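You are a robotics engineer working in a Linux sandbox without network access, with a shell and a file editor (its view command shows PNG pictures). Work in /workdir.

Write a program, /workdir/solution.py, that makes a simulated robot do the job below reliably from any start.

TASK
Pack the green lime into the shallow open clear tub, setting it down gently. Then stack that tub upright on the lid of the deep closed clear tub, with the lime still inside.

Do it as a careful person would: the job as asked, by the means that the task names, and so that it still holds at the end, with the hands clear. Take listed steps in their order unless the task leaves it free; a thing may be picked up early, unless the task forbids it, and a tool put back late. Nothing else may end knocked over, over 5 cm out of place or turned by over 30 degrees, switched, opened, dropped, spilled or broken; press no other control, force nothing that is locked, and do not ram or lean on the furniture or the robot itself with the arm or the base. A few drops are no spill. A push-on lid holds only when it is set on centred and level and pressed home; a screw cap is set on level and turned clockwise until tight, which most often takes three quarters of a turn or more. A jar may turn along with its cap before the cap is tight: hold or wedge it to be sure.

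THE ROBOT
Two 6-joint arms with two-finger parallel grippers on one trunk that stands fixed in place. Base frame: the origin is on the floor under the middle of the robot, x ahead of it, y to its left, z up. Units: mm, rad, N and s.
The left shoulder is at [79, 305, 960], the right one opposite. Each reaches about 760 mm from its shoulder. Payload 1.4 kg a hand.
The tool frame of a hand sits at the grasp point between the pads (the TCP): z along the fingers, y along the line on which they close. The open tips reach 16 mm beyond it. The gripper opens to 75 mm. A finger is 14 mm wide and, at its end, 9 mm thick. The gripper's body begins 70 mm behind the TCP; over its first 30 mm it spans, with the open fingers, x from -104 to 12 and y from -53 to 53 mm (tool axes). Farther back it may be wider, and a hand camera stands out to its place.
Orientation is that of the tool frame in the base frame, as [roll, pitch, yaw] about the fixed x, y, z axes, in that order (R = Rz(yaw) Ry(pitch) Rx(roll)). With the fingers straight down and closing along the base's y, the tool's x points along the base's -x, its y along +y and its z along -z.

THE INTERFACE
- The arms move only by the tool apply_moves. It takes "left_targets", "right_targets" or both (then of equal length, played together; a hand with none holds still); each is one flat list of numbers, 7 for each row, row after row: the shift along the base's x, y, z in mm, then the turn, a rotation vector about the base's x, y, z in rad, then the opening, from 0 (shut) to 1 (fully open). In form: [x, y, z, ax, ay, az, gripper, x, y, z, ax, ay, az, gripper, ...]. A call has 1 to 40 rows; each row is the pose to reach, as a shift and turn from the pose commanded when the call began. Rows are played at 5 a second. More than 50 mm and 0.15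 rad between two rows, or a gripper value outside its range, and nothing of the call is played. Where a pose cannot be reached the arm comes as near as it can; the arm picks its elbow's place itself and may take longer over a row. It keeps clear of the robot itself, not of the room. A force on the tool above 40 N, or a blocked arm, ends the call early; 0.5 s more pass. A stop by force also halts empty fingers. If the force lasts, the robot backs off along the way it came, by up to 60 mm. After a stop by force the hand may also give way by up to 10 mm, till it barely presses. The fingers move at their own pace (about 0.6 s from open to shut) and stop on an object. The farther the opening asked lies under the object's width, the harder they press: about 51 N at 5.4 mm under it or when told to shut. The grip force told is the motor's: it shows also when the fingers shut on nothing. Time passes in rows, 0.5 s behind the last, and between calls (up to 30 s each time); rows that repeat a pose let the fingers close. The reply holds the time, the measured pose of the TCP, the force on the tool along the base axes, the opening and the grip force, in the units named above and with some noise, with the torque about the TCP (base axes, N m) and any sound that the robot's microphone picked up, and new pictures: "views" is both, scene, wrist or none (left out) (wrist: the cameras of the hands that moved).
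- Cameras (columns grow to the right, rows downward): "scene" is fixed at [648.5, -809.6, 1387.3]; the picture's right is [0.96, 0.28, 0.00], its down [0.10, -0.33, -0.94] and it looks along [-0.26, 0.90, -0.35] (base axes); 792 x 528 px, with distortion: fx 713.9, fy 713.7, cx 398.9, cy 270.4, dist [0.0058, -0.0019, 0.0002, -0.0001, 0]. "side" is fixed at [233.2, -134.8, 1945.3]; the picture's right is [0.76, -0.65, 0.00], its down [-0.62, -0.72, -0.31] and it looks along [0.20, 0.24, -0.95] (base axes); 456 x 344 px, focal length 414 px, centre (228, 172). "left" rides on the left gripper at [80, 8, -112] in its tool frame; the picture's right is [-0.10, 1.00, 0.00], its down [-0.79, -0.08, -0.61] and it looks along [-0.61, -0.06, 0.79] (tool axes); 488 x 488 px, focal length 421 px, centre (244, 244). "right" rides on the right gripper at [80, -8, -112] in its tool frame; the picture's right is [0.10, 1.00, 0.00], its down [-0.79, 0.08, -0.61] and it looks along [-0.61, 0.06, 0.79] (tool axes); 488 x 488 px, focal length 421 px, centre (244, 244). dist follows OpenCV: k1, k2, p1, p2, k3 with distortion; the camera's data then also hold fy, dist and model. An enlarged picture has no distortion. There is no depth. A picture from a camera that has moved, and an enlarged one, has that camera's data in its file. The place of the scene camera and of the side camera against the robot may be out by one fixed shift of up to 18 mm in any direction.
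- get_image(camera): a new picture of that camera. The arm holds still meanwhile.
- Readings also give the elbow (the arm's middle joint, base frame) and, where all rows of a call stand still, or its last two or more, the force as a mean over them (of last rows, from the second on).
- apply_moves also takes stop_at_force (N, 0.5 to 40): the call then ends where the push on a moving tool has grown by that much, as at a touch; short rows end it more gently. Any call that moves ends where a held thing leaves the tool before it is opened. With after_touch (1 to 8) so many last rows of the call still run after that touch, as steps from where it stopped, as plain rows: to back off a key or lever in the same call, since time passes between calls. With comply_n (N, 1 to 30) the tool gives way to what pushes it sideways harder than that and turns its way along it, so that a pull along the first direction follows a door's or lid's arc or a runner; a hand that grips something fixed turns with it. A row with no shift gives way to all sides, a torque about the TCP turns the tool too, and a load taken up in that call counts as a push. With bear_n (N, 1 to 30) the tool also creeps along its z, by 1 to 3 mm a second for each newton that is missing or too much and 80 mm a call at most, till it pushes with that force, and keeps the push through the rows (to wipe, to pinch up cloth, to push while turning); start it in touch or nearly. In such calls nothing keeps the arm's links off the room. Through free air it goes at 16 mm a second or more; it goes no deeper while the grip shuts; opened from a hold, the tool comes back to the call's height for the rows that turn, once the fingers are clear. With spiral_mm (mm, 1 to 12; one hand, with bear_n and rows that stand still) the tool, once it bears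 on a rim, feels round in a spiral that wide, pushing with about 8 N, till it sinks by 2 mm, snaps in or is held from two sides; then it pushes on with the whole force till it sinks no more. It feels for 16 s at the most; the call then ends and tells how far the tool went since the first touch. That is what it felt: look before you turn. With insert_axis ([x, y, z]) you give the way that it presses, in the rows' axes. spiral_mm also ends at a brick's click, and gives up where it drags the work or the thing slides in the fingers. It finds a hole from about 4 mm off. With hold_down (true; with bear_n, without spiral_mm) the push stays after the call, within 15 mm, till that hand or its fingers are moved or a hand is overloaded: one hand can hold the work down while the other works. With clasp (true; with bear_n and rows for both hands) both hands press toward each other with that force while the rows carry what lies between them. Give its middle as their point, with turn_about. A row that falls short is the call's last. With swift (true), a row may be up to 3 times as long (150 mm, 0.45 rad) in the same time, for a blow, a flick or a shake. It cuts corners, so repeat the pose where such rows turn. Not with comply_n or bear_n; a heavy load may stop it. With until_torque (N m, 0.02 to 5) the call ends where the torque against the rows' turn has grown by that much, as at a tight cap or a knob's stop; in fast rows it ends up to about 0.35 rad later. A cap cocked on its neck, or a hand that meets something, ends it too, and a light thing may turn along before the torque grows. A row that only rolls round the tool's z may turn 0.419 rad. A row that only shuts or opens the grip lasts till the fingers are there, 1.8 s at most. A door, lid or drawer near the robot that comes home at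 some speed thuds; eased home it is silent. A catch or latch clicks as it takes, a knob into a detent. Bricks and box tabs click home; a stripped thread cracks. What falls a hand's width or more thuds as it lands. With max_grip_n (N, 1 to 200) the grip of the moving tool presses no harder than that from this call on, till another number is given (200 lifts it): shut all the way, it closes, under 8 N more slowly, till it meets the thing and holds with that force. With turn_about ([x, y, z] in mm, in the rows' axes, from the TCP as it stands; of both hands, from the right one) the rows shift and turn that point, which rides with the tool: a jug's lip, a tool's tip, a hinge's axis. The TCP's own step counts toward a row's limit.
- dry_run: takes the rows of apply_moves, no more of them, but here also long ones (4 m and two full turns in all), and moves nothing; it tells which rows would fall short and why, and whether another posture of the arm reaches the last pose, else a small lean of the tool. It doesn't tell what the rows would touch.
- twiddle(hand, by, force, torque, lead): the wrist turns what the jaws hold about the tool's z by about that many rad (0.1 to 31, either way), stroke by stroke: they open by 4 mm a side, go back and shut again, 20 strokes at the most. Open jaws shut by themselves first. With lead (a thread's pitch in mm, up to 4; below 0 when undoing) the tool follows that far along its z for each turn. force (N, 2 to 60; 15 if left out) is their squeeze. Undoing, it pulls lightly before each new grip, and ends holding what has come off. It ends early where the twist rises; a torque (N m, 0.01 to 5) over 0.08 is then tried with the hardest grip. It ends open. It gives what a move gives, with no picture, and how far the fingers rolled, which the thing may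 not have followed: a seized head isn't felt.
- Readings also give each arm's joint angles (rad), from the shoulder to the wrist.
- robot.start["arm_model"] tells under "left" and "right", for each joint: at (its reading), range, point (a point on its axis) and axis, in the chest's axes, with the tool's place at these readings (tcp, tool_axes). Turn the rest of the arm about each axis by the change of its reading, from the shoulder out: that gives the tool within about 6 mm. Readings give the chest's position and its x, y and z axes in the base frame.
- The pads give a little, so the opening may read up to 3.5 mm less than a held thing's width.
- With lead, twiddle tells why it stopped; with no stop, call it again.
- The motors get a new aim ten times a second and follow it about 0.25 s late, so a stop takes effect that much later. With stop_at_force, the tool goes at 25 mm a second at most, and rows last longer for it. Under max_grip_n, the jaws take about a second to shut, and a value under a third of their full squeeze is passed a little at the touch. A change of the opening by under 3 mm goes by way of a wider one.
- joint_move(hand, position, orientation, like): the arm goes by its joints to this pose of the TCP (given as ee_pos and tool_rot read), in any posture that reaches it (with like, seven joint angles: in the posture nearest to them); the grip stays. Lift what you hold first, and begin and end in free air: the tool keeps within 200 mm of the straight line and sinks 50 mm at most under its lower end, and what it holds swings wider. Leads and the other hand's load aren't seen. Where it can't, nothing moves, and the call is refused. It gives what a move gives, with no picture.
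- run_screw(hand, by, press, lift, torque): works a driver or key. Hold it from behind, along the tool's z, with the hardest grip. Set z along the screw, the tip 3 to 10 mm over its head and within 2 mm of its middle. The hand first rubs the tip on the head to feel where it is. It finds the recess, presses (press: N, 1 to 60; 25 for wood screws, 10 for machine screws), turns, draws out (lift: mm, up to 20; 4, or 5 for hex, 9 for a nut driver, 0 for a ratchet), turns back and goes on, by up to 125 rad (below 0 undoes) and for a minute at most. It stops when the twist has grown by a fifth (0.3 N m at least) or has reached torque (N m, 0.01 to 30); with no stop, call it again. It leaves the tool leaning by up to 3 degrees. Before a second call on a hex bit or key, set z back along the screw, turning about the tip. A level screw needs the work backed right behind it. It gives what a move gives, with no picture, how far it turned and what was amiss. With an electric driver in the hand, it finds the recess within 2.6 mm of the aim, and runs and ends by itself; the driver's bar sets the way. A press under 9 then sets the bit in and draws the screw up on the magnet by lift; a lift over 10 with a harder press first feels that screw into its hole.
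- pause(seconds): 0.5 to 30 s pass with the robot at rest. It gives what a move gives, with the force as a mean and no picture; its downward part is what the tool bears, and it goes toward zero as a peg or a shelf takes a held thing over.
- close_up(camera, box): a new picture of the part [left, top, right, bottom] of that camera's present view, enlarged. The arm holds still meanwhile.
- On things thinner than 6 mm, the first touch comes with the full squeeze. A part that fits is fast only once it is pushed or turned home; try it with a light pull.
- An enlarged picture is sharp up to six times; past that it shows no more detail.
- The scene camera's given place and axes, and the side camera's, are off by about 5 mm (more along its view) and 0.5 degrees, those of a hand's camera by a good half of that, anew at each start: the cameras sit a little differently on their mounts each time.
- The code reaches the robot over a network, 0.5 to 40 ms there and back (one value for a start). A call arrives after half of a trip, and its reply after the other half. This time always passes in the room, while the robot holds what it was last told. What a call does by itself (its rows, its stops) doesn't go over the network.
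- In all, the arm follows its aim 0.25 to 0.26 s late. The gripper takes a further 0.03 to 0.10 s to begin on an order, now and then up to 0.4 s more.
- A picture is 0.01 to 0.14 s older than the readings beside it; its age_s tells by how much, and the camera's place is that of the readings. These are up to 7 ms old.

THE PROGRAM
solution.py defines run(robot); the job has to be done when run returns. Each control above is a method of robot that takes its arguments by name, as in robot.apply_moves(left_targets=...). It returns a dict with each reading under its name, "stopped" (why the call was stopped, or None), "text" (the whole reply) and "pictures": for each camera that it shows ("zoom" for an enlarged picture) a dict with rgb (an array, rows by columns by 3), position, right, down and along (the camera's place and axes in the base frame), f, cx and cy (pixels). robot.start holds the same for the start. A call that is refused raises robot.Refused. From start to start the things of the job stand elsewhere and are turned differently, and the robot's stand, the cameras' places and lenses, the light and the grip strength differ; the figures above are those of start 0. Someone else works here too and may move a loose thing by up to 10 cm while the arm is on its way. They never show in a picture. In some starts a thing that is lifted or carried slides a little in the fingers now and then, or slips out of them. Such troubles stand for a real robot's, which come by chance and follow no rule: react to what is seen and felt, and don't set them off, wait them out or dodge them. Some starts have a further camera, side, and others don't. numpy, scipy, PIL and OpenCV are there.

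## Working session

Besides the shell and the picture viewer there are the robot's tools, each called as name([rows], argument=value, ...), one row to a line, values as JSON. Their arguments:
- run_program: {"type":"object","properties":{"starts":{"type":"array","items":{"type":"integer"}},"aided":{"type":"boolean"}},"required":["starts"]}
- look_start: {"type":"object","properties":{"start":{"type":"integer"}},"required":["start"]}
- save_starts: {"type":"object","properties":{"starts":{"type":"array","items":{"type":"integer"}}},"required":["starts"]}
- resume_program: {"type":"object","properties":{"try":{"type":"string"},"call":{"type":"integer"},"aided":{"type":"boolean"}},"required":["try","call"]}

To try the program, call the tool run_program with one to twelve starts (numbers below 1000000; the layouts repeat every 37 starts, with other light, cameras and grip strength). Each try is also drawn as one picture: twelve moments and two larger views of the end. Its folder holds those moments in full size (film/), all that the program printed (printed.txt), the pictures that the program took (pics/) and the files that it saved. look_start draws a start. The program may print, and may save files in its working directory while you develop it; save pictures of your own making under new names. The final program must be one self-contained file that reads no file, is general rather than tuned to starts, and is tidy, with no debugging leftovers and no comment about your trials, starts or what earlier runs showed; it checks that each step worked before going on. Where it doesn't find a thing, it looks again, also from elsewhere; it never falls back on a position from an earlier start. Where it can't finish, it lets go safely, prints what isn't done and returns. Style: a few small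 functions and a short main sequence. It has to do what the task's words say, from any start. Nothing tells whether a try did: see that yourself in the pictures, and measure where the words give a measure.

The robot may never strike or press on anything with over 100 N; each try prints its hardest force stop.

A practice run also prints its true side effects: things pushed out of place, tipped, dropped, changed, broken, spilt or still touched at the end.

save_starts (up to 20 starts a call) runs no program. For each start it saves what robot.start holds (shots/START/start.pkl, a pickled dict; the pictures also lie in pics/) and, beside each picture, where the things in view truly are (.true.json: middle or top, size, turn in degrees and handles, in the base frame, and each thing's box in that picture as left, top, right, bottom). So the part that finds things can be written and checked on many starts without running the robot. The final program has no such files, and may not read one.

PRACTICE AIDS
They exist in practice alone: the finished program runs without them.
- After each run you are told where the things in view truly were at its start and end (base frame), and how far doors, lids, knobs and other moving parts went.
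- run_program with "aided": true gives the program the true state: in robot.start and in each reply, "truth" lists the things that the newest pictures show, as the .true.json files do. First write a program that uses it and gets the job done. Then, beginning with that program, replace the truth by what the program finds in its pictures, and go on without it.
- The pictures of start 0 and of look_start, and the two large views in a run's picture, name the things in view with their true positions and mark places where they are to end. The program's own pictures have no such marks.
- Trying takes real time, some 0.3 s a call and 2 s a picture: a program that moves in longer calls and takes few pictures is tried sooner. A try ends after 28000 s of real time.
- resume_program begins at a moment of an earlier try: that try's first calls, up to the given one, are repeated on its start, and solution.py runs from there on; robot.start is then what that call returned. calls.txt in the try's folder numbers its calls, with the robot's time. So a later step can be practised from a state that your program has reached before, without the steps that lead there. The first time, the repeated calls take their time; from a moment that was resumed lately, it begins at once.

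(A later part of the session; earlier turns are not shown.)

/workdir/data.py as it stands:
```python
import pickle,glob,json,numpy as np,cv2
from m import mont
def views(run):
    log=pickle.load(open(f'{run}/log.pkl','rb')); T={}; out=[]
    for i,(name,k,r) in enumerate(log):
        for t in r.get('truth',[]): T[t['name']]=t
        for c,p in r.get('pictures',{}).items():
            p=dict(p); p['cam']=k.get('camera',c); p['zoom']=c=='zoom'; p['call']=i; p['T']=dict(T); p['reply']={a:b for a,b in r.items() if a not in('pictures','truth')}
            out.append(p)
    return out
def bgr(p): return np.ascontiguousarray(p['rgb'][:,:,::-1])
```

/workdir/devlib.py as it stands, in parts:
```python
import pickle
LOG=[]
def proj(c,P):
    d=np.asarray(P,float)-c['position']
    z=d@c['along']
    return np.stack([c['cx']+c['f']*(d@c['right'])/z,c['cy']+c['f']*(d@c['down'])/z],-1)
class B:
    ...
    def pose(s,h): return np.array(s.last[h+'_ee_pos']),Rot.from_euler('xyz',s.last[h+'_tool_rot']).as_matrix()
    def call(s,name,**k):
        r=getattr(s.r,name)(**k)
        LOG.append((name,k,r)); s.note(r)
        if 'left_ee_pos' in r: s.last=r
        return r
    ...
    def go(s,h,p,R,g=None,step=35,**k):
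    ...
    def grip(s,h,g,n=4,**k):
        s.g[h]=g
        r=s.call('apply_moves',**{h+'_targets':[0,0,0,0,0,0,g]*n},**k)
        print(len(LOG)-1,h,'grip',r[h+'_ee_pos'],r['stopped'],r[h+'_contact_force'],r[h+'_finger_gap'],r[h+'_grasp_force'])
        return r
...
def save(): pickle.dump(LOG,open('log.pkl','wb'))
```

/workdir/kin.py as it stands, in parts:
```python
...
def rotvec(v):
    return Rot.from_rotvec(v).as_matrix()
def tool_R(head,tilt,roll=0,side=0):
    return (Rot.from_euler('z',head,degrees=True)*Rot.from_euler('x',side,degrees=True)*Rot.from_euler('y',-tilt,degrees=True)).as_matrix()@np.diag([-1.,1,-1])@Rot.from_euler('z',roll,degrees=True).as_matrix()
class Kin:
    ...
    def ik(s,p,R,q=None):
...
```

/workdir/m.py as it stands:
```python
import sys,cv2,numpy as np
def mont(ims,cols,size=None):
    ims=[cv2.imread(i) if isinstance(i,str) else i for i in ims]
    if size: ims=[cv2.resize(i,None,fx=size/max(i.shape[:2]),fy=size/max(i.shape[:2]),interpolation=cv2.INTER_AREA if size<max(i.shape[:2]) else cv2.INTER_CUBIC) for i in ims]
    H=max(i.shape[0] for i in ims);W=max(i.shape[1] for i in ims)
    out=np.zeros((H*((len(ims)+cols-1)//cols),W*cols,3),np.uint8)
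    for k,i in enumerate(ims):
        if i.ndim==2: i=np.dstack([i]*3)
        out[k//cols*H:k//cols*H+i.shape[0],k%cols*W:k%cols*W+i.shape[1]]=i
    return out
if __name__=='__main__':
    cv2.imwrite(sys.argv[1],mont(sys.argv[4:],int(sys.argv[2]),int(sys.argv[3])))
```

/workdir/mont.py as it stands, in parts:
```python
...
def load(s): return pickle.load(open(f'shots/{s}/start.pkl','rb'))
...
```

```bash
cd /workdir; sed -i 's/^import pickle$/import pickle,builtins\ndef print(*a): builtins.print(*a,file=open("out.txt","a"))/' devlib.py; cat > e3.py <<'E'
def run(robot):
    b=B(robot)
    try: main(b)
    finally: save()
def main(b):
    rng=np.random.default_rng(0)
    for h in ('left','right'):
        p,R=b.pose(h)
        if p[2]<950: b.go(h,p+[-20,0,120],tool_R(0,10))
        b.go(h,[300,300 if h=='left' else -300,1100],tool_R(0,35))
    for c,hd in (([520,320,1100],0),([520,0,1050],-30),([620,-60,1040],-30)):
        b.go('left',c,tool_R(hd,58 if c[0]>600 else 48),step=30)
        for i in range(14):
            p=np.array(c)+rng.uniform(-25,25,3); R=rotvec(rng.normal(size=3)*.04)@tool_R(hd,58 if c[0]>600 else 48)
            b.go('left',p,R,step=[4,10,20][i%3])
            b.grip('left',1,n=2)
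E
cat kin.py devlib.py e3.py > solution.py
cat > obs.py <<'E'
from kin import *
import pickle
st=pickle.load(open('shots/0/start.pkl','rb'));K=Kin(st,'right')
def view_pose(target,head,elev,dist,roll,off=19):
    base=tool_R(head,90-elev,roll)
    R=base@rotvec([0,np.radians(off),0])
    d=base[:,2]
    return target-dist*d-R@np.array([80,0,-112]),R
for T in([490,120,950],[540,80,950],[590,180,950]):
  for head in(65,75,85):
    for elev,dist in((25,500),(25,600),(30,550),(35,500),(20,600)):
        best=[]
        for roll in range(-150,151,15):
            p,R=view_pose(np.array(T),head,elev,dist,roll); q,m=K.ik(p,R,np.array([0,.5,1.4,.5,1.57,0]))
            if q[2]>.5: best.append((round(m,2),roll,np.round(p).tolist()))
        print(T,head,elev,dist,max(best) if best else None)
E
python3 obs.py
```

```text
[490, 120, 950] 65 25 500 (np.float64(0.68), -60, [322.0, -160.0, 1123.0])
[490, 120, 950] 65 25 600 (np.float64(0.28), -60, [283.0, -243.0, 1166.0])
[490, 120, 950] 65 30 550 (np.float64(0.45), -60, [310.0, -185.0, 1176.0])
[490, 120, 950] 65 35 500 (np.float64(0.47), -75, [331.0, -132.0, 1169.0])
[490, 120, 950] 65 20 600 (np.float64(0.23), -45, [283.0, -258.0, 1136.0])
[490, 120, 950] 75 25 500 (np.float64(0.51), -45, [380.0, -184.0, 1131.0])
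[490, 120, 950] 75 25 600 (np.float64(-0.02), -45, [356.0, -271.0, 1173.0])
[490, 120, 950] 75 30 550 (np.float64(0.17), -60, [366.0, -211.0, 1176.0])
[490, 120, 950] 75 35 500 (np.float64(0.37), -60, [382.0, -152.0, 1177.0])
[490, 120, 950] 75 20 600 (np.float64(-0.1), -30, [360.0, -289.0, 1142.0])
[490, 120, 950] 85 25 500 (np.float64(0.16), -45, [434.0, -198.0, 1131.0])
[490, 120, 950] 85 25 600 (np.float64(-0.31), -135, [424.0, -312.0, 1123.0])
[490, 120, 950] 85 30 550 (np.float64(-0.12), -45, [432.0, -224.0, 1183.0])
[490, 120, 950] 85 35 500 (np.float64(0.05), -60, [431.0, -166.0, 1177.0])
[490, 120, 950] 85 20 600 (np.float64(-0.29), -120, [417.0, -322.0, 1092.0])
[540, 80, 950] 65 25 500 (np.float64(0.62), -45, [379.0, -200.0, 1131.0])
[540, 80, 950] 65 25 600 (np.float64(0.13), -45, [341.0, -282.0, 1173.0])
[540, 80, 950] 65 30 550 (np.float64(0.36), -60, [360.0, -225.0, 1176.0])
[540, 80, 950] 65 35 500 (np.float64(0.45), -60, [387.0, -169.0, 1177.0])
[540, 80, 950] 65 20 600 (np.float64(0.11), -45, [333.0, -298.0, 1136.0])
[540, 80, 950] 75 25 500 (np.float64(0.33), -45, [430.0, -224.0, 1131.0])
[540, 80, 950] 75 25 600 (np.float64(-0.13), -45, [406.0, -311.0, 1173.0])
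[540, 80, 950] 75 30 550 (np.float64(0.07), -150, [423.0, -281.0, 1130.0])
[540, 80, 950] 75 35 500 (np.float64(0.2), -60, [432.0, -192.0, 1177.0])
[540, 80, 950] 75 20 600 (np.float64(-0.23), -30, [410.0, -329.0, 1142.0])
[540, 80, 950] 85 25 500 (np.float64(0.0), -45, [484.0, -238.0, 1131.0])
[540, 80, 950] 85 25 600 (np.float64(-0.33), -135, [474.0, -352.0, 1123.0])
[540, 80, 950] 85 30 550 (np.float64(-0.34), -60, [475.0, -268.0, 1176.0])
[540, 80, 950] 85 35 500 (np.float64(-0.11), -60, [481.0, -206.0, 1177.0])
[540, 80, 950] 85 20 600 (np.float64(-0.3), -120, [467.0, -362.0, 1092.0])
[590, 180, 950] 65 25 500 (np.float64(0.78), -45, [429.0, -100.0, 1131.0])
[590, 180, 950] 65 25 600 (np.float64(0.53), -60, [383.0, -183.0, 1166.0])
[590, 180, 950] 65 30 550 (np.float64(0.62), -60, [410.0, -125.0, 1176.0])
[590, 180, 950] 65 35 500 (np.float64(0.51), -60, [437.0, -69.0, 1177.0])
[590, 180, 950] 65 20 600 (np.float64(0.7), -45, [383.0, -198.0, 1136.0])
[590, 180, 950] 75 25 500 (np.float64(0.62), -45, [480.0, -124.0, 1131.0])
[590, 180, 950] 75 25 600 (np.float64(0.28), -45, [456.0, -211.0, 1173.0])
[590, 180, 950] 75 30 550 (np.float64(0.33), -60, [466.0, -151.0, 1176.0])
[590, 180, 950] 75 35 500 (np.float64(0.4), -60, [482.0, -92.0, 1177.0])
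[590, 180, 950] 75 20 600 (np.float64(0.34), -45, [452.0, -229.0, 1136.0])
[590, 180, 950] 85 25 500 (np.float64(0.32), -45, [534.0, -138.0, 1131.0])
[590, 180, 950] 85 25 600 (np.float64(-0.15), -60, [520.0, -231.0, 1166.0])
[590, 180, 950] 85 30 550 (np.float64(0.03), -60, [525.0, -168.0, 1176.0])
[590, 180, 950] 85 35 500 (np.float64(-0.08), -75, [527.0, -111.0, 1169.0])
[590, 180, 950] 85 20 600 (np.float64(-0.01), -45, [525.0, -246.0, 1136.0])
```

run_program(starts=[0,1,2])

```text
start 0: the program ran to its end; ended at 114 s after 91 calls; force stops 0; side effects: none; picture: runs/006_start0/film.png
truly, at the start (base frame, mm): lime middle [526.0, -174.0, 923.0], turned -54.0 degrees; leaf tub middle [557.0, -4.0, 932.0], turned 80.0 degrees; tub lid middle [490.0, 280.0, 1006.0], turned -90.0 degrees; clear tub middle [490.0, 280.0, 950.0], turned -90.0 degrees; chicory leaf middle [453.0, 620.0, 907.0], turned -88.0 degrees; baking drawer middle [527.0, 572.0, 731.0], slid to 0.0 (shut 0.0, open 380.0); chicory leaf middle [533.0, 620.0, 906.0], turned -88.0 degrees; sponge middle [665.0, -470.0, 916.0]; hard cheese middle [666.0, -202.0, 918.0], turned -75.0 degrees; chicory leaf middle [493.0, 761.0, 906.0], turned -88.0 degrees; cloth drawer middle [527.0, 38.0, 731.0], slid to 0.0 (shut 0.0, open 380.0); tin drawer middle [527.0, 572.0, 559.0], slid to 0.0 (shut 0.0, open 380.0)
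truly, at the end (base frame, mm): lime middle [526.0, -174.0, 923.0], turned -54.0 degrees; leaf tub middle [557.0, -4.0, 932.0], turned 80.0 degrees; tub lid middle [490.0, 280.0, 1006.0], turned -90.0 degrees; dial middle [700.0, -80.0, 948.0], turned to 0.0 degrees (shut 0.0, open 355.0); kitchen timer middle [700.0, -80.0, 917.0], turned -90.0 degrees; hard cheese middle [666.0, -202.0, 918.0], turned -75.0 degrees; stewed tomato middle [773.0, 43.0, 915.0], turned -63.0 degrees; stewed tomato middle [796.0, 5.0, 916.0], turned 0.0 degrees; tomato dish middle [795.0, 30.0, 916.0], turned -90.0 degrees; stewed tomato middle [817.0, 43.0, 917.0], turned 148.0 degrees; measuring jug middle [940.0, -70.0, 972.0], turned 110.0 degrees; cloth drawer middle [527.0, 38.0, 731.0], slid to 0.0 (shut 0.0, open 380.0); clear tub middle [490.0, 280.0, 950.0], turned -90.0 degrees; steel mixing bowl middle [860.0, -340.0, 962.0], turned -90.0 degrees; wooden board middle [760.0, 290.0, 911.0], turned -90.0 degrees; lemon middle [975.0, 90.0, 928.0], turned -20.0 degrees
truly, parts that move: baking drawer slides from 0 (shut) to 380 (open) mm: 0 at the start, 0 to 0 on the way, 0 at the end; cloth drawer slides from 0 (shut) to 380 (open) mm: 0 at the start, 0 to 0 on the way, 0 at the end; tin drawer slides from 0 (shut) to 380 (open) mm: 0 at the start, 0 to 0 on the way, 0 at the end; dial turns from 0 (shut) to 355 (open) degrees: 0 at the start, 0 to 0 on the way, 0 at the end

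start 1: the program ran to its end; ended at 112 s after 91 calls; force stops 0; side effects: none; picture: runs/006_start1/film.png
truly, at the start (base frame, mm): lime middle [593.0, -360.0, 923.0], turned -12.0 degrees; leaf tub middle [517.0, -55.0, 932.0], turned -157.0 degrees; tub lid middle [540.0, 280.0, 1006.0], turned -90.0 degrees; clear tub middle [540.0, 280.0, 950.0], turned -90.0 degrees; cloth drawer middle [577.0, 38.0, 731.0], slid to 0.0 (shut 0.0, open 380.0); baking drawer middle [577.0, 572.0, 731.0], slid to 0.0 (shut 0.0, open 380.0); hard cheese middle [716.0, -202.0, 918.0], turned -75.0 degrees; sponge middle [715.0, -470.0, 916.0]
truly, at the end (base frame, mm): lime middle [593.0, -360.0, 923.0], turned -12.0 degrees; leaf tub middle [517.0, -55.0, 932.0], turned -157.0 degrees; tub lid middle [540.0, 280.0, 1006.0], turned -90.0 degrees; dial middle [750.0, -80.0, 948.0], turned to 0.0 degrees (shut 0.0, open 355.0); kitchen timer middle [750.0, -80.0, 917.0], turned -90.0 degrees; hard cheese middle [716.0, -202.0, 918.0], turned -75.0 degrees; stewed tomato middle [823.0, 43.0, 915.0], turned -63.0 degrees; stewed tomato middle [846.0, 5.0, 916.0], turned 0.0 degrees; tomato dish middle [845.0, 30.0, 916.0], turned -90.0 degrees; stewed tomato middle [867.0, 43.0, 917.0], turned 148.0 degrees; cloth drawer middle [577.0, 38.0, 731.0], slid to 0.0 (shut 0.0, open 380.0); clear tub middle [540.0, 280.0, 950.0], turned -90.0 degrees; measuring jug middle [990.0, -70.0, 972.0], turned 110.0 degrees; wooden board middle [810.0, 290.0, 911.0], turned -90.0 degrees; steel mixing bowl middle [910.0, -340.0, 962.0], turned -90.0 degrees
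truly, parts that move: cloth drawer slides from 0 (shut) to 380 (open) mm: 0 at the start, 0 to 0 on the way, 0 at the end; baking drawer slides from 0 (shut) to 380 (open) mm: 0 at the start, 0 to 0 on the way, 0 at the end; dial turns from 0 (shut) to 355 (open) degrees: 0 at the start, 0 to 0 on the way, 0 at the end

start 2: the program ran to its end; ended at 114 s after 91 calls; force stops 0; side effects: none; picture: runs/006_start2/film.png
truly, at the start (base frame, mm): lime middle [654.0, -348.0, 923.0], turned -159.0 degrees; leaf tub middle [561.0, -111.0, 932.0], turned -104.0 degrees; tub lid middle [590.0, 280.0, 1006.0], turned -90.0 degrees; clear tub middle [590.0, 280.0, 950.0], turned -90.0 degrees; chicory leaf middle [553.0, 620.0, 907.0], turned -88.0 degrees; cloth drawer middle [627.0, 38.0, 731.0], slid to 0.0 (shut 0.0, open 380.0); baking drawer middle [627.0, 572.0, 731.0], slid to 0.0 (shut 0.0, open 380.0)
truly, at the end (base frame, mm): lime middle [654.0, -348.0, 923.0], turned -159.0 degrees; leaf tub middle [561.0, -111.0, 932.0], turned -104.0 degrees; tub lid middle [590.0, 280.0, 1006.0], turned -90.0 degrees; dial middle [800.0, -80.0, 948.0], turned to 0.0 degrees (shut 0.0, open 355.0); kitchen timer middle [800.0, -80.0, 917.0], turned -90.0 degrees; hard cheese middle [766.0, -202.0, 918.0], turned -75.0 degrees; cloth drawer middle [627.0, 38.0, 731.0], slid to 0.0 (shut 0.0, open 380.0); stewed tomato middle [873.0, 43.0, 915.0], turned -63.0 degrees; stewed tomato middle [896.0, 5.0, 916.0], turned 0.0 degrees; clear tub middle [590.0, 280.0, 950.0], turned -90.0 degrees; tomato dish middle [895.0, 30.0, 916.0], turned -90.0 degrees; stewed tomato middle [917.0, 43.0, 917.0], turned 148.0 degrees; wooden board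 middle [860.0, 290.0, 911.0], turned -90.0 degrees
truly, parts that move: cloth drawer slides from 0 (shut) to 380 (open) mm: 0 at the start, 0 to 0 on the way, 0 at the end; baking drawer slides from 0 (shut) to 380 (open) mm: 0 at the start, 0 to 0 on the way, 0 at the end; dial turns from 0 (shut) to 355 (open) degrees: 0 at the start, 0 to 0 on the way, 0 at the end
```

```bash
cd /workdir; cat > fr2.py <<'E'
from kin import *
import pickle
np.set_printoptions(suppress=True,linewidth=160)
k=[0,1,3,4,5,6]
for s in range(3):
    log=pickle.load(open(f'runs/006_start{s}/log.pkl','rb')); st=log[0][2]; rows=[];creep=[]
    h='left'
    K=Kin(st,h); p,R=K.tcp.copy(),K.R.copy(); qp=K.q0
    for i,(name,a,r) in enumerate(log[1:]):
        if h+'_targets' not in a: continue
        t=np.reshape(a[h+'_targets'],(-1,7))
        p=p+t[-1,:3];R=rotvec(t[-1,3:6])@R
        q,m=K.ik(p,R,qp); qm=np.array(r[h+'_joint angles'])[k]
        qe,_=K.ik(np.array(r[h+'_ee_pos']),Rot.from_euler('xyz',r[h+'_tool_rot']).as_matrix(),qm)
        if not t[:,:6].any(): creep.append((qe-qlast)*1000)
        elif i>4 and np.linalg.norm(t[-1,:3])<90 and 'reach' not in r['text']: rows.append((*(q-qp),*(qe-q),*(qm-q),*(qe-qm)))
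        qp=q;qlast=qe
    rows=np.array(rows)*1000
    print('start',s,len(rows),'creep',np.round(np.std(creep,0),1))
    for j in range(6):
        d=rows[:,j];e=rows[:,12+j]
        print(j,'pos',np.round(np.percentile(e[d>25],[5,25,50,75,95])),'neg',np.round(np.percentile(e[d<-25],[5,25,50,75,95])),np.round(rows[:,18+j].std(),1))
E
python3 fr2.py
```

```text
start 0 31 creep [ 0.7  3.7 11.   5.8  1.7  0.6]
0 pos [-6. -5. -3. -2. -1.] neg [2. 4. 5. 5. 6.] 0.7
1 pos [-21. -11. -10.  -8.  -6.] neg [-34.  11.  14.  17.  18.] 0.8
2 pos [-17. -11.  -6.  -3.   2.] neg [-4.  2.  8. 11. 30.] 1.7
3 pos [-21.  -8.  -3.   3. 276.] neg [  1.   4.   5.  13. 237.] 1.3
4 pos [-10.  -8.  -5.  -4.  -3.] neg [-4.  6.  9. 12. 28.] 1.1
5 pos [ -9.  -4.  -3.  -3. 112.] neg [ 2.  3.  5.  8. 10.] 0.7
start 1 31 creep [0.4 2.9 5.7 2.8 0.8 0.6]
0 pos [-5. -4. -3. -2. -2.] neg [2. 3. 3. 4. 5.] 0.7
1 pos [-20. -13. -11.  -9.  -4.] neg [ 7.  8. 10. 14. 20.] 1.0
2 pos [-15. -10.  -4.  -1.   4.] neg [-0.  6.  9. 14. 27.] 1.8
3 pos [-19. -11.  -7.  -1. 300.] neg [ 1.  5.  7. 16. 82.] 1.2
4 pos [-11.  -8.  -6.  -4.  -2.] neg [ 3.  5.  7.  9. 41.] 0.8
5 pos [ -9.  -7.  -5.  -4. 102.] neg [ 4.  6.  7.  8. 10.] 0.8
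start 2 31 creep [ 0.5  6.4 11.   7.6  1.   0.6]
0 pos [-6. -6. -4. -3. -1.] neg [3. 3. 4. 4. 5.] 0.7
1 pos [-17. -11. -11.  -9.  -4.] neg [ 7.  8. 14. 15. 18.] 1.3
2 pos [-15. -10.  -8.  -4.   2.] neg [-6.  7.  8. 14. 20.] 2.5
3 pos [-16. -10.  -7.  -4. 319.] neg [ -0.   6.  10.  11. 114.] 2.0
4 pos [-10.  -8.  -7.  -3.   2.] neg [ 2.  3.  6.  9. 64.] 1.0
5 pos [-8. -6. -4. -3. 79.] neg [ 2.  5.  6.  7. 10.] 0.7
```

```bash
cd /workdir; cat > obs.py <<'E'
from kin import *
import pickle
st=pickle.load(open('shots/0/start.pkl','rb'));K=Kin(st,'right')
def view_pose(c,target,roll,off=19):
    d=target-c; head=np.degrees(np.arctan2(d[1],d[0])); tilt=np.degrees(np.arctan2(np.hypot(*d[:2]),-d[2]))
    R=tool_R(head,tilt,roll)@rotvec([0,np.radians(off),0])
    return c-R@np.array([80,0,-112]),R
for y in(-280,-380,-450,-530):
  for z in(1120,1170,1220):
    o=[]
    for x in(300,350,400,450,500,550):
        best=[(-9,0)]
        for roll in range(-165,1,15):
            p,R=view_pose(np.array([x,y,z]),np.array([540,y+500,950]),roll); q,m=K.ik(p,R,np.array([0,.5,1.4,.5,1.57,0]))
            if q[2]>.5: best.append((round(float(m),2),roll))
        o.append(max(best))
    print(y,z,o)
E
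python3 obs.py
```

```text
-280 1120 [(0.92, -45), (0.82, -45), (0.7, -30), (0.57, -30), (0.38, -30), (0.2, -45)]
-280 1170 [(0.74, -60), (0.68, -45), (0.63, -45), (0.5, -45), (0.34, -45), (0.1, -45)]
-280 1220 [(0.6, -60), (0.56, -60), (0.41, -60), (0.26, -60), (0.1, -60), (-0.07, -60)]
-380 1120 [(0.51, -45), (0.43, -30), (0.35, -30), (0.21, -30), (-0.02, -30), (-0.23, -45)]
-380 1170 [(0.4, -45), (0.38, -45), (0.25, -45), (0.11, -45), (-0.05, -45), (-0.45, -60)]
-380 1220 [(0.26, -60), (0.16, -45), (0.09, -45), (-0.0, -150), (-0.28, -60), (-0.45, -135)]
-450 1120 [(0.08, -30), (0.08, -30), (0.02, -30), (-0.13, -30), (-0.23, -135), (-0.28, -120)]
-450 1170 [(-0.01, -45), (-0.04, -45), (-0.11, -45), (-0.22, -45), (-0.29, -135), (-0.34, -120)]
-450 1220 [(-0.13, -45), (-0.13, -45), (-0.2, -45), (-0.32, -135), (-0.6, -60), (-0.4, -120)]
-530 1120 [(-0.33, -30), (-0.3, -30), (-0.32, -120), (-0.33, -120), (-0.37, -105), (-0.41, -105)]
-530 1170 [(-0.41, -120), (-0.37, -120), (-0.37, -120), (-0.39, -120), (-0.42, -120), (-0.45, -120)]
-530 1220 [(-0.46, -135), (-0.43, -135), (-0.43, -135), (-0.44, -120), (-0.47, -120), (-0.5, -120)]
```

```bash
cd /workdir; cat > e4.py <<'E'
def run(robot):
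    b=B(robot)
    try: main(b)
    finally: save()
def view_pose(c,d,roll,off=19):
    head=np.degrees(np.arctan2(d[1],d[0])); tilt=np.degrees(np.arctan2(np.hypot(*d[:2]),-d[2]))
    R=tool_R(head,tilt,roll)@rotvec([0,np.radians(off),0])
    return c-R@np.array([80,0,-112]),R
def main(b):
    C=np.array(b.T['leaf tub']['centre']); D=np.array(b.T['clear tub']['centre'])
    h='right'
    p,R=b.pose(h); b.go(h,p+[-20,0,120],tool_R(0,10)); b.go(h,[300,-300,1100],tool_R(0,35))
    c=np.array([370,-370,1170.]); u=lambda v:v/np.linalg.norm(v)
    b.go(h,*view_pose(c,u(C-c)+u(D+[0,0,50]-c),-45,17),g=0)
    r=b.grip(h,0,views='wrist'); v=r['pictures']['right']
    P=D+[0,0,40]; uv=proj(v,P); rad=170*v['f']/np.linalg.norm(v['position']-P)
    b.call('close_up',camera='right',box=[int(x) for x in np.clip([*(uv-rad),*(uv+rad)],0,488)])
    v=b.r.start['pictures']['scene']; uv=proj(v,P); rad=130*v['f']/np.linalg.norm(v['position']-P)
    b.call('close_up',camera='scene',box=[int(x) for x in np.clip([*(uv-rad),*(uv+rad)],0,[792,528,792,528])])
E
cat kin.py devlib.py e4.py > solution.py
```

```text
(no output)
```

run_program(starts=[12,13,15,16,17,19,22,26], aided=true)

```text
start 12: the program ran to its end; ended at 8 s after 6 calls; force stops 0; side effects: none; picture: runs/007_start12/film.png
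truly, at the start (base frame, mm): lime middle [636.0, -279.0, 923.0], turned -15.0 degrees; leaf tub middle [545.0, 2.0, 932.0], turned -135.0 degrees; tub lid middle [590.0, 280.0, 1006.0], turned -90.0 degrees; clear tub middle [590.0, 280.0, 950.0], turned -90.0 degrees; chicory leaf middle [553.0, 620.0, 907.0], turned -88.0 degrees; cloth drawer middle [627.0, 38.0, 731.0], slid to 0.0 (shut 0.0, open 380.0); baking drawer middle [627.0, 572.0, 731.0], slid to 0.0 (shut 0.0, open 380.0)
truly, at the end (base frame, mm): lime middle [636.0, -279.0, 923.0], turned -15.0 degrees; leaf tub middle [545.0, 2.0, 932.0], turned -135.0 degrees; tub lid middle [590.0, 280.0, 1006.0], turned -90.0 degrees; clear tub middle [590.0, 280.0, 950.0], turned -90.0 degrees; chicory leaf middle [553.0, 620.0, 907.0], turned -88.0 degrees; cloth drawer middle [627.0, 38.0, 731.0], slid to 0.0 (shut 0.0, open 380.0); baking drawer middle [627.0, 572.0, 731.0], slid to 0.0 (shut 0.0, open 380.0)
truly, parts that move: cloth drawer slides from 0 (shut) to 380 (open) mm: 0 at the start, 0 to 0 on the way, 0 at the end; baking drawer slides from 0 (shut) to 380 (open) mm: 0 at the start, 0 to 0 on the way, 0 at the end

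start 13: the program ran to its end; ended at 8 s after 6 calls; force stops 0; side effects: none; picture: runs/007_start13/film.png
truly, at the start (base frame, mm): lime middle [422.0, -309.0, 923.0], turned 77.0 degrees; leaf tub middle [533.0, 76.0, 932.0], turned -164.0 degrees; tub lid middle [540.0, 280.0, 1006.0], turned -90.0 degrees; clear tub middle [540.0, 280.0, 950.0], turned -90.0 degrees; chicory leaf middle [503.0, 620.0, 907.0], turned -88.0 degrees; cloth drawer middle [577.0, 38.0, 731.0], slid to 0.0 (shut 0.0, open 380.0); baking drawer middle [577.0, 572.0, 731.0], slid to 0.0 (shut 0.0, open 380.0); chicory leaf middle [583.0, 620.0, 906.0], turned -88.0 degrees; sponge middle [715.0, -470.0, 916.0]
truly, at the end (base frame, mm): lime middle [422.0, -309.0, 923.0], turned 77.0 degrees; leaf tub middle [533.0, 76.0, 932.0], turned -164.0 degrees; tub lid middle [540.0, 280.0, 1006.0], turned -90.0 degrees; clear tub middle [540.0, 280.0, 950.0], turned -90.0 degrees; chicory leaf middle [503.0, 620.0, 907.0], turned -88.0 degrees; cloth drawer middle [577.0, 38.0, 731.0], slid to 0.0 (shut 0.0, open 380.0); hard cheese middle [716.0, -202.0, 918.0], turned -75.0 degrees; baking drawer middle [577.0, 572.0, 731.0], slid to 0.0 (shut 0.0, open 380.0); chicory leaf middle [583.0, 620.0, 906.0], turned -88.0 degrees; dial middle [750.0, -80.0, 948.0], turned to 0.0 degrees (shut 0.0, open 355.0)
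truly, parts that move: cloth drawer slides from 0 (shut) to 380 (open) mm: 0 at the start, 0 to 0 on the way, 0 at the end; baking drawer slides from 0 (shut) to 380 (open) mm: 0 at the start, 0 to 0 on the way, 0 at the end; dial turns from 0 (shut) to 355 (open) degrees: 0 at the start, 0 to 0 on the way, 0 at the end

start 15: the program ran to its end; ended at 7 s after 6 calls; force stops 0; side effects: none; picture: runs/007_start15/film.png
truly, at the start (base frame, mm): lime middle [489.0, -294.0, 923.0], turned 167.0 degrees; leaf tub middle [553.0, -111.0, 932.0], turned -97.0 degrees; tub lid middle [590.0, 280.0, 1006.0], turned -90.0 degrees; clear tub middle [590.0, 280.0, 950.0], turned -90.0 degrees; cloth drawer middle [627.0, 38.0, 731.0], slid to 0.0 (shut 0.0, open 380.0); baking drawer middle [627.0, 572.0, 731.0], slid to 0.0 (shut 0.0, open 380.0)
truly, at the end (base frame, mm): lime middle [489.0, -294.0, 923.0], turned 167.0 degrees; leaf tub middle [553.0, -111.0, 932.0], turned -97.0 degrees; tub lid middle [590.0, 280.0, 1006.0], turned -90.0 degrees; clear tub middle [590.0, 280.0, 950.0], turned -90.0 degrees; cloth drawer middle [627.0, 38.0, 731.0], slid to 0.0 (shut 0.0, open 380.0); baking drawer middle [627.0, 572.0, 731.0], slid to 0.0 (shut 0.0, open 380.0); hard cheese middle [766.0, -202.0, 918.0], turned -75.0 degrees
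truly, parts that move: cloth drawer slides from 0 (shut) to 380 (open) mm: 0 at the start, 0 to 0 on the way, 0 at the end; baking drawer slides from 0 (shut) to 380 (open) mm: 0 at the start, 0 to 0 on the way, 0 at the end

start 16: the program ran to its end; ended at 8 s after 6 calls; force stops 0; side effects: none; picture: runs/007_start16/film.png
truly, at the start (base frame, mm): lime middle [621.0, -318.0, 923.0], turned -130.0 degrees; leaf tub middle [472.0, -158.0, 932.0], turned 104.0 degrees; tub lid middle [540.0, 230.0, 1006.0], turned -90.0 degrees; clear tub middle [540.0, 230.0, 950.0], turned -90.0 degrees; chicory leaf middle [503.0, 570.0, 907.0], turned -88.0 degrees; baking drawer middle [577.0, 522.0, 731.0], slid to 0.0 (shut 0.0, open 380.0); chicory leaf middle [583.0, 570.0, 906.0], turned -88.0 degrees; hard cheese middle [716.0, -252.0, 918.0], turned -75.0 degrees; cloth drawer middle [577.0, -12.0, 731.0], slid to 0.0 (shut 0.0, open 380.0)
truly, at the end (base frame, mm): lime middle [621.0, -318.0, 923.0], turned -130.0 degrees; leaf tub middle [472.0, -158.0, 932.0], turned 104.0 degrees; tub lid middle [540.0, 230.0, 1006.0], turned -90.0 degrees; clear tub middle [540.0, 230.0, 950.0], turned -90.0 degrees; chicory leaf middle [503.0, 570.0, 907.0], turned -88.0 degrees; baking drawer middle [577.0, 522.0, 731.0], slid to 0.0 (shut 0.0, open 380.0); chicory leaf middle [583.0, 570.0, 906.0], turned -88.0 degrees; hard cheese middle [716.0, -252.0, 918.0], turned -75.0 degrees; dial middle [750.0, -130.0, 948.0], turned to 0.0 degrees (shut 0.0, open 355.0); cloth drawer middle [577.0, -12.0, 731.0], slid to 0.0 (shut 0.0, open 380.0); kitchen timer middle [750.0, -130.0, 917.0], turned -90.0 degrees
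truly, parts that move: baking drawer slides from 0 (shut) to 380 (open) mm: 0 at the start, 0 to 0 on the way, 0 at the end; cloth drawer slides from 0 (shut) to 380 (open) mm: 0 at the start, 0 to 0 on the way, 0 at the end; dial turns from 0 (shut) to 355 (open) degrees: 0 at the start, 0 to 0 on the way, 0 at the end

start 17: the program ran to its end; ended at 8 s after 6 calls; force stops 0; side effects: none; picture: runs/007_start17/film.png
truly, at the start (base frame, mm): lime middle [418.0, -325.0, 923.0], turned 83.0 degrees; leaf tub middle [476.0, -90.0, 932.0], turned -132.0 degrees; tub lid middle [490.0, 230.0, 1006.0], turned -90.0 degrees; clear tub middle [490.0, 230.0, 950.0], turned -90.0 degrees; chicory leaf middle [453.0, 570.0, 907.0], turned -88.0 degrees; baking drawer middle [527.0, 522.0, 731.0], slid to 0.0 (shut 0.0, open 380.0); chicory leaf middle [533.0, 570.0, 906.0], turned -88.0 degrees; hard cheese middle [666.0, -252.0, 918.0], turned -75.0 degrees; sponge middle [665.0, -520.0, 916.0]; tin drawer middle [527.0, 522.0, 559.0], slid to 0.0 (shut 0.0, open 380.0)
truly, at the end (base frame, mm): lime middle [418.0, -325.0, 923.0], turned 83.0 degrees; leaf tub middle [476.0, -90.0, 932.0], turned -132.0 degrees; tub lid middle [490.0, 230.0, 1006.0], turned -90.0 degrees; clear tub middle [490.0, 230.0, 950.0], turned -90.0 degrees; chicory leaf middle [453.0, 570.0, 907.0], turned -88.0 degrees; baking drawer middle [527.0, 522.0, 731.0], slid to 0.0 (shut 0.0, open 380.0); chicory leaf middle [533.0, 570.0, 906.0], turned -88.0 degrees; hard cheese middle [666.0, -252.0, 918.0], turned -75.0 degrees; dial middle [700.0, -130.0, 948.0], turned to 0.0 degrees (shut 0.0, open 355.0); chicory leaf middle [493.0, 711.0, 906.0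], turned -88.0 degrees; kitchen timer middle [700.0, -130.0, 917.0], turned -90.0 degrees; tin drawer middle [527.0, 522.0, 559.0], slid to 0.0 (shut 0.0, open 380.0)
truly, parts that move: baking drawer slides from 0 (shut) to 380 (open) mm: 0 at the start, 0 to 0 on the way, 0 at the end; tin drawer slides from 0 (shut) to 380 (open) mm: 0 at the start, 0 to 0 on the way, 0 at the end; dial turns from 0 (shut) to 355 (open) degrees: 0 at the start, 0 to 0 on the way, 0 at the end

start 19: the program ran to its end; ended at 9 s after 6 calls; force stops 0; side effects: none; picture: runs/007_start19/film.png
truly, at the start (base frame, mm): lime middle [521.0, -448.0, 923.0], turned -69.0 degrees; leaf tub middle [530.0, -90.0, 932.0], turned -51.0 degrees; tub lid middle [540.0, 230.0, 1006.0], turned -90.0 degrees; clear tub middle [540.0, 230.0, 950.0], turned -90.0 degrees; chicory leaf middle [503.0, 570.0, 907.0], turned -88.0 degrees; baking drawer middle [577.0, 522.0, 731.0], slid to 0.0 (shut 0.0, open 380.0); chicory leaf middle [583.0, 570.0, 906.0], turned -88.0 degrees; sponge middle [715.0, -520.0, 916.0]; low dariole mould middle [674.0, -768.0, 922.0], turned -90.0 degrees; cloth drawer middle [577.0, -12.0, 731.0], slid to 0.0 (shut 0.0, open 380.0)
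truly, at the end (base frame, mm): lime middle [521.0, -448.0, 923.0], turned -69.0 degrees; leaf tub middle [530.0, -90.0, 932.0], turned -51.0 degrees; tub lid middle [540.0, 230.0, 1006.0], turned -90.0 degrees; clear tub middle [540.0, 230.0, 950.0], turned -90.0 degrees; chicory leaf middle [503.0, 570.0, 907.0], turned -88.0 degrees; baking drawer middle [577.0, 522.0, 731.0], slid to 0.0 (shut 0.0, open 380.0); hard cheese middle [716.0, -252.0, 918.0], turned -75.0 degrees; chicory leaf middle [583.0, 570.0, 906.0], turned -88.0 degrees; dial middle [750.0, -130.0, 948.0], turned to 0.0 degrees (shut 0.0, open 355.0); kitchen timer middle [750.0, -130.0, 917.0], turned -90.0 degrees; cloth drawer middle [577.0, -12.0, 731.0], slid to 0.0 (shut 0.0, open 380.0)
truly, parts that move: baking drawer slides from 0 (shut) to 380 (open) mm: 0 at the start, 0 to 0 on the way, 0 at the end; cloth drawer slides from 0 (shut) to 380 (open) mm: 0 at the start, 0 to 0 on the way, 0 at the end; dial turns from 0 (shut) to 355 (open) degrees: 0 at the start, 0 to 0 on the way, 0 at the end

start 22: the program ran to its end; ended at 8 s after 6 calls; force stops 0; side effects: none; picture: runs/007_start22/film.png
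truly, at the start (base frame, mm): lime middle [489.0, -253.0, 923.0], turned 150.0 degrees; leaf tub middle [500.0, 85.0, 932.0], turned 156.0 degrees; tub lid middle [540.0, 330.0, 1006.0], turned -90.0 degrees; clear tub middle [540.0, 330.0, 950.0], turned -90.0 degrees; cloth drawer middle [577.0, 88.0, 731.0], slid to 0.0 (shut 0.0, open 380.0); chicory leaf middle [503.0, 670.0, 907.0], turned -88.0 degrees; sponge middle [715.0, -420.0, 916.0]; hard cheese middle [716.0, -152.0, 918.0], turned -75.0 degrees; baking drawer middle [577.0, 622.0, 731.0], slid to 0.0 (shut 0.0, open 380.0)
truly, at the end (base frame, mm): lime middle [489.0, -253.0, 923.0], turned 150.0 degrees; leaf tub middle [500.0, 85.0, 932.0], turned 156.0 degrees; tub lid middle [540.0, 330.0, 1006.0], turned -90.0 degrees; clear tub middle [540.0, 330.0, 950.0], turned -90.0 degrees; cloth drawer middle [577.0, 88.0, 731.0], slid to 0.0 (shut 0.0, open 380.0); chicory leaf middle [503.0, 670.0, 907.0], turned -88.0 degrees; hard cheese middle [716.0, -152.0, 918.0], turned -75.0 degrees; baking drawer middle [577.0, 622.0, 731.0], slid to 0.0 (shut 0.0, open 380.0)
truly, parts that move: cloth drawer slides from 0 (shut) to 380 (open) mm: 0 at the start, 0 to 0 on the way, 0 at the end; baking drawer slides from 0 (shut) to 380 (open) mm: 0 at the start, 0 to 0 on the way, 0 at the end

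start 26: the program ran to its end; ended at 8 s after 6 calls; force stops 0; side effects: none; picture: runs/007_start26/film.png
truly, at the start (base frame, mm): lime middle [615.0, -239.0, 923.0], turned -52.0 degrees; leaf tub middle [554.0, -48.0, 932.0], turned -127.0 degrees; tub lid middle [540.0, 230.0, 1006.0], turned -90.0 degrees; clear tub middle [540.0, 230.0, 950.0], turned -90.0 degrees; chicory leaf middle [503.0, 570.0, 907.0], turned -88.0 degrees; baking drawer middle [577.0, 522.0, 731.0], slid to 0.0 (shut 0.0, open 380.0); chicory leaf middle [583.0, 570.0, 906.0], turned -88.0 degrees; hard cheese middle [716.0, -252.0, 918.0], turned -75.0 degrees; cloth drawer middle [577.0, -12.0, 731.0], slid to 0.0 (shut 0.0, open 380.0)
truly, at the end (base frame, mm): lime middle [615.0, -239.0, 923.0], turned -52.0 degrees; leaf tub middle [554.0, -48.0, 932.0], turned -127.0 degrees; tub lid middle [540.0, 230.0, 1006.0], turned -90.0 degrees; clear tub middle [540.0, 230.0, 950.0], turned -90.0 degrees; chicory leaf middle [503.0, 570.0, 907.0], turned -88.0 degrees; baking drawer middle [577.0, 522.0, 731.0], slid to 0.0 (shut 0.0, open 380.0); hard cheese middle [716.0, -252.0, 918.0], turned -75.0 degrees; chicory leaf middle [583.0, 570.0, 906.0], turned -88.0 degrees; dial middle [750.0, -130.0, 948.0], turned to 0.0 degrees (shut 0.0, open 355.0); kitchen timer middle [750.0, -130.0, 917.0], turned -90.0 degrees; cloth drawer middle [577.0, -12.0, 731.0], slid to 0.0 (shut 0.0, open 380.0)
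truly, parts that move: baking drawer slides from 0 (shut) to 380 (open) mm: 0 at the start, 0 to 0 on the way, 0 at the end; cloth drawer slides from 0 (shut) to 380 (open) mm: 0 at the start, 0 to 0 on the way, 0 at the end; dial turns from 0 (shut) to 355 (open) degrees: 0 at the start, 0 to 0 on the way, 0 at the end
```

```bash
cd /workdir; grep -h reach runs/007*/out.txt; python3 -c "
from data import *
A=[]
for s in [12, 13, 15, 16, 17, 19]:
    V=[v for v in views(f'runs/007_start{s}') if v['call']>0]
    A+=[bgr(V[0]),bgr(V[1])]
cv2.imwrite('my/a.png',mont(A,4,450))
"
```

```text
(no output)
```

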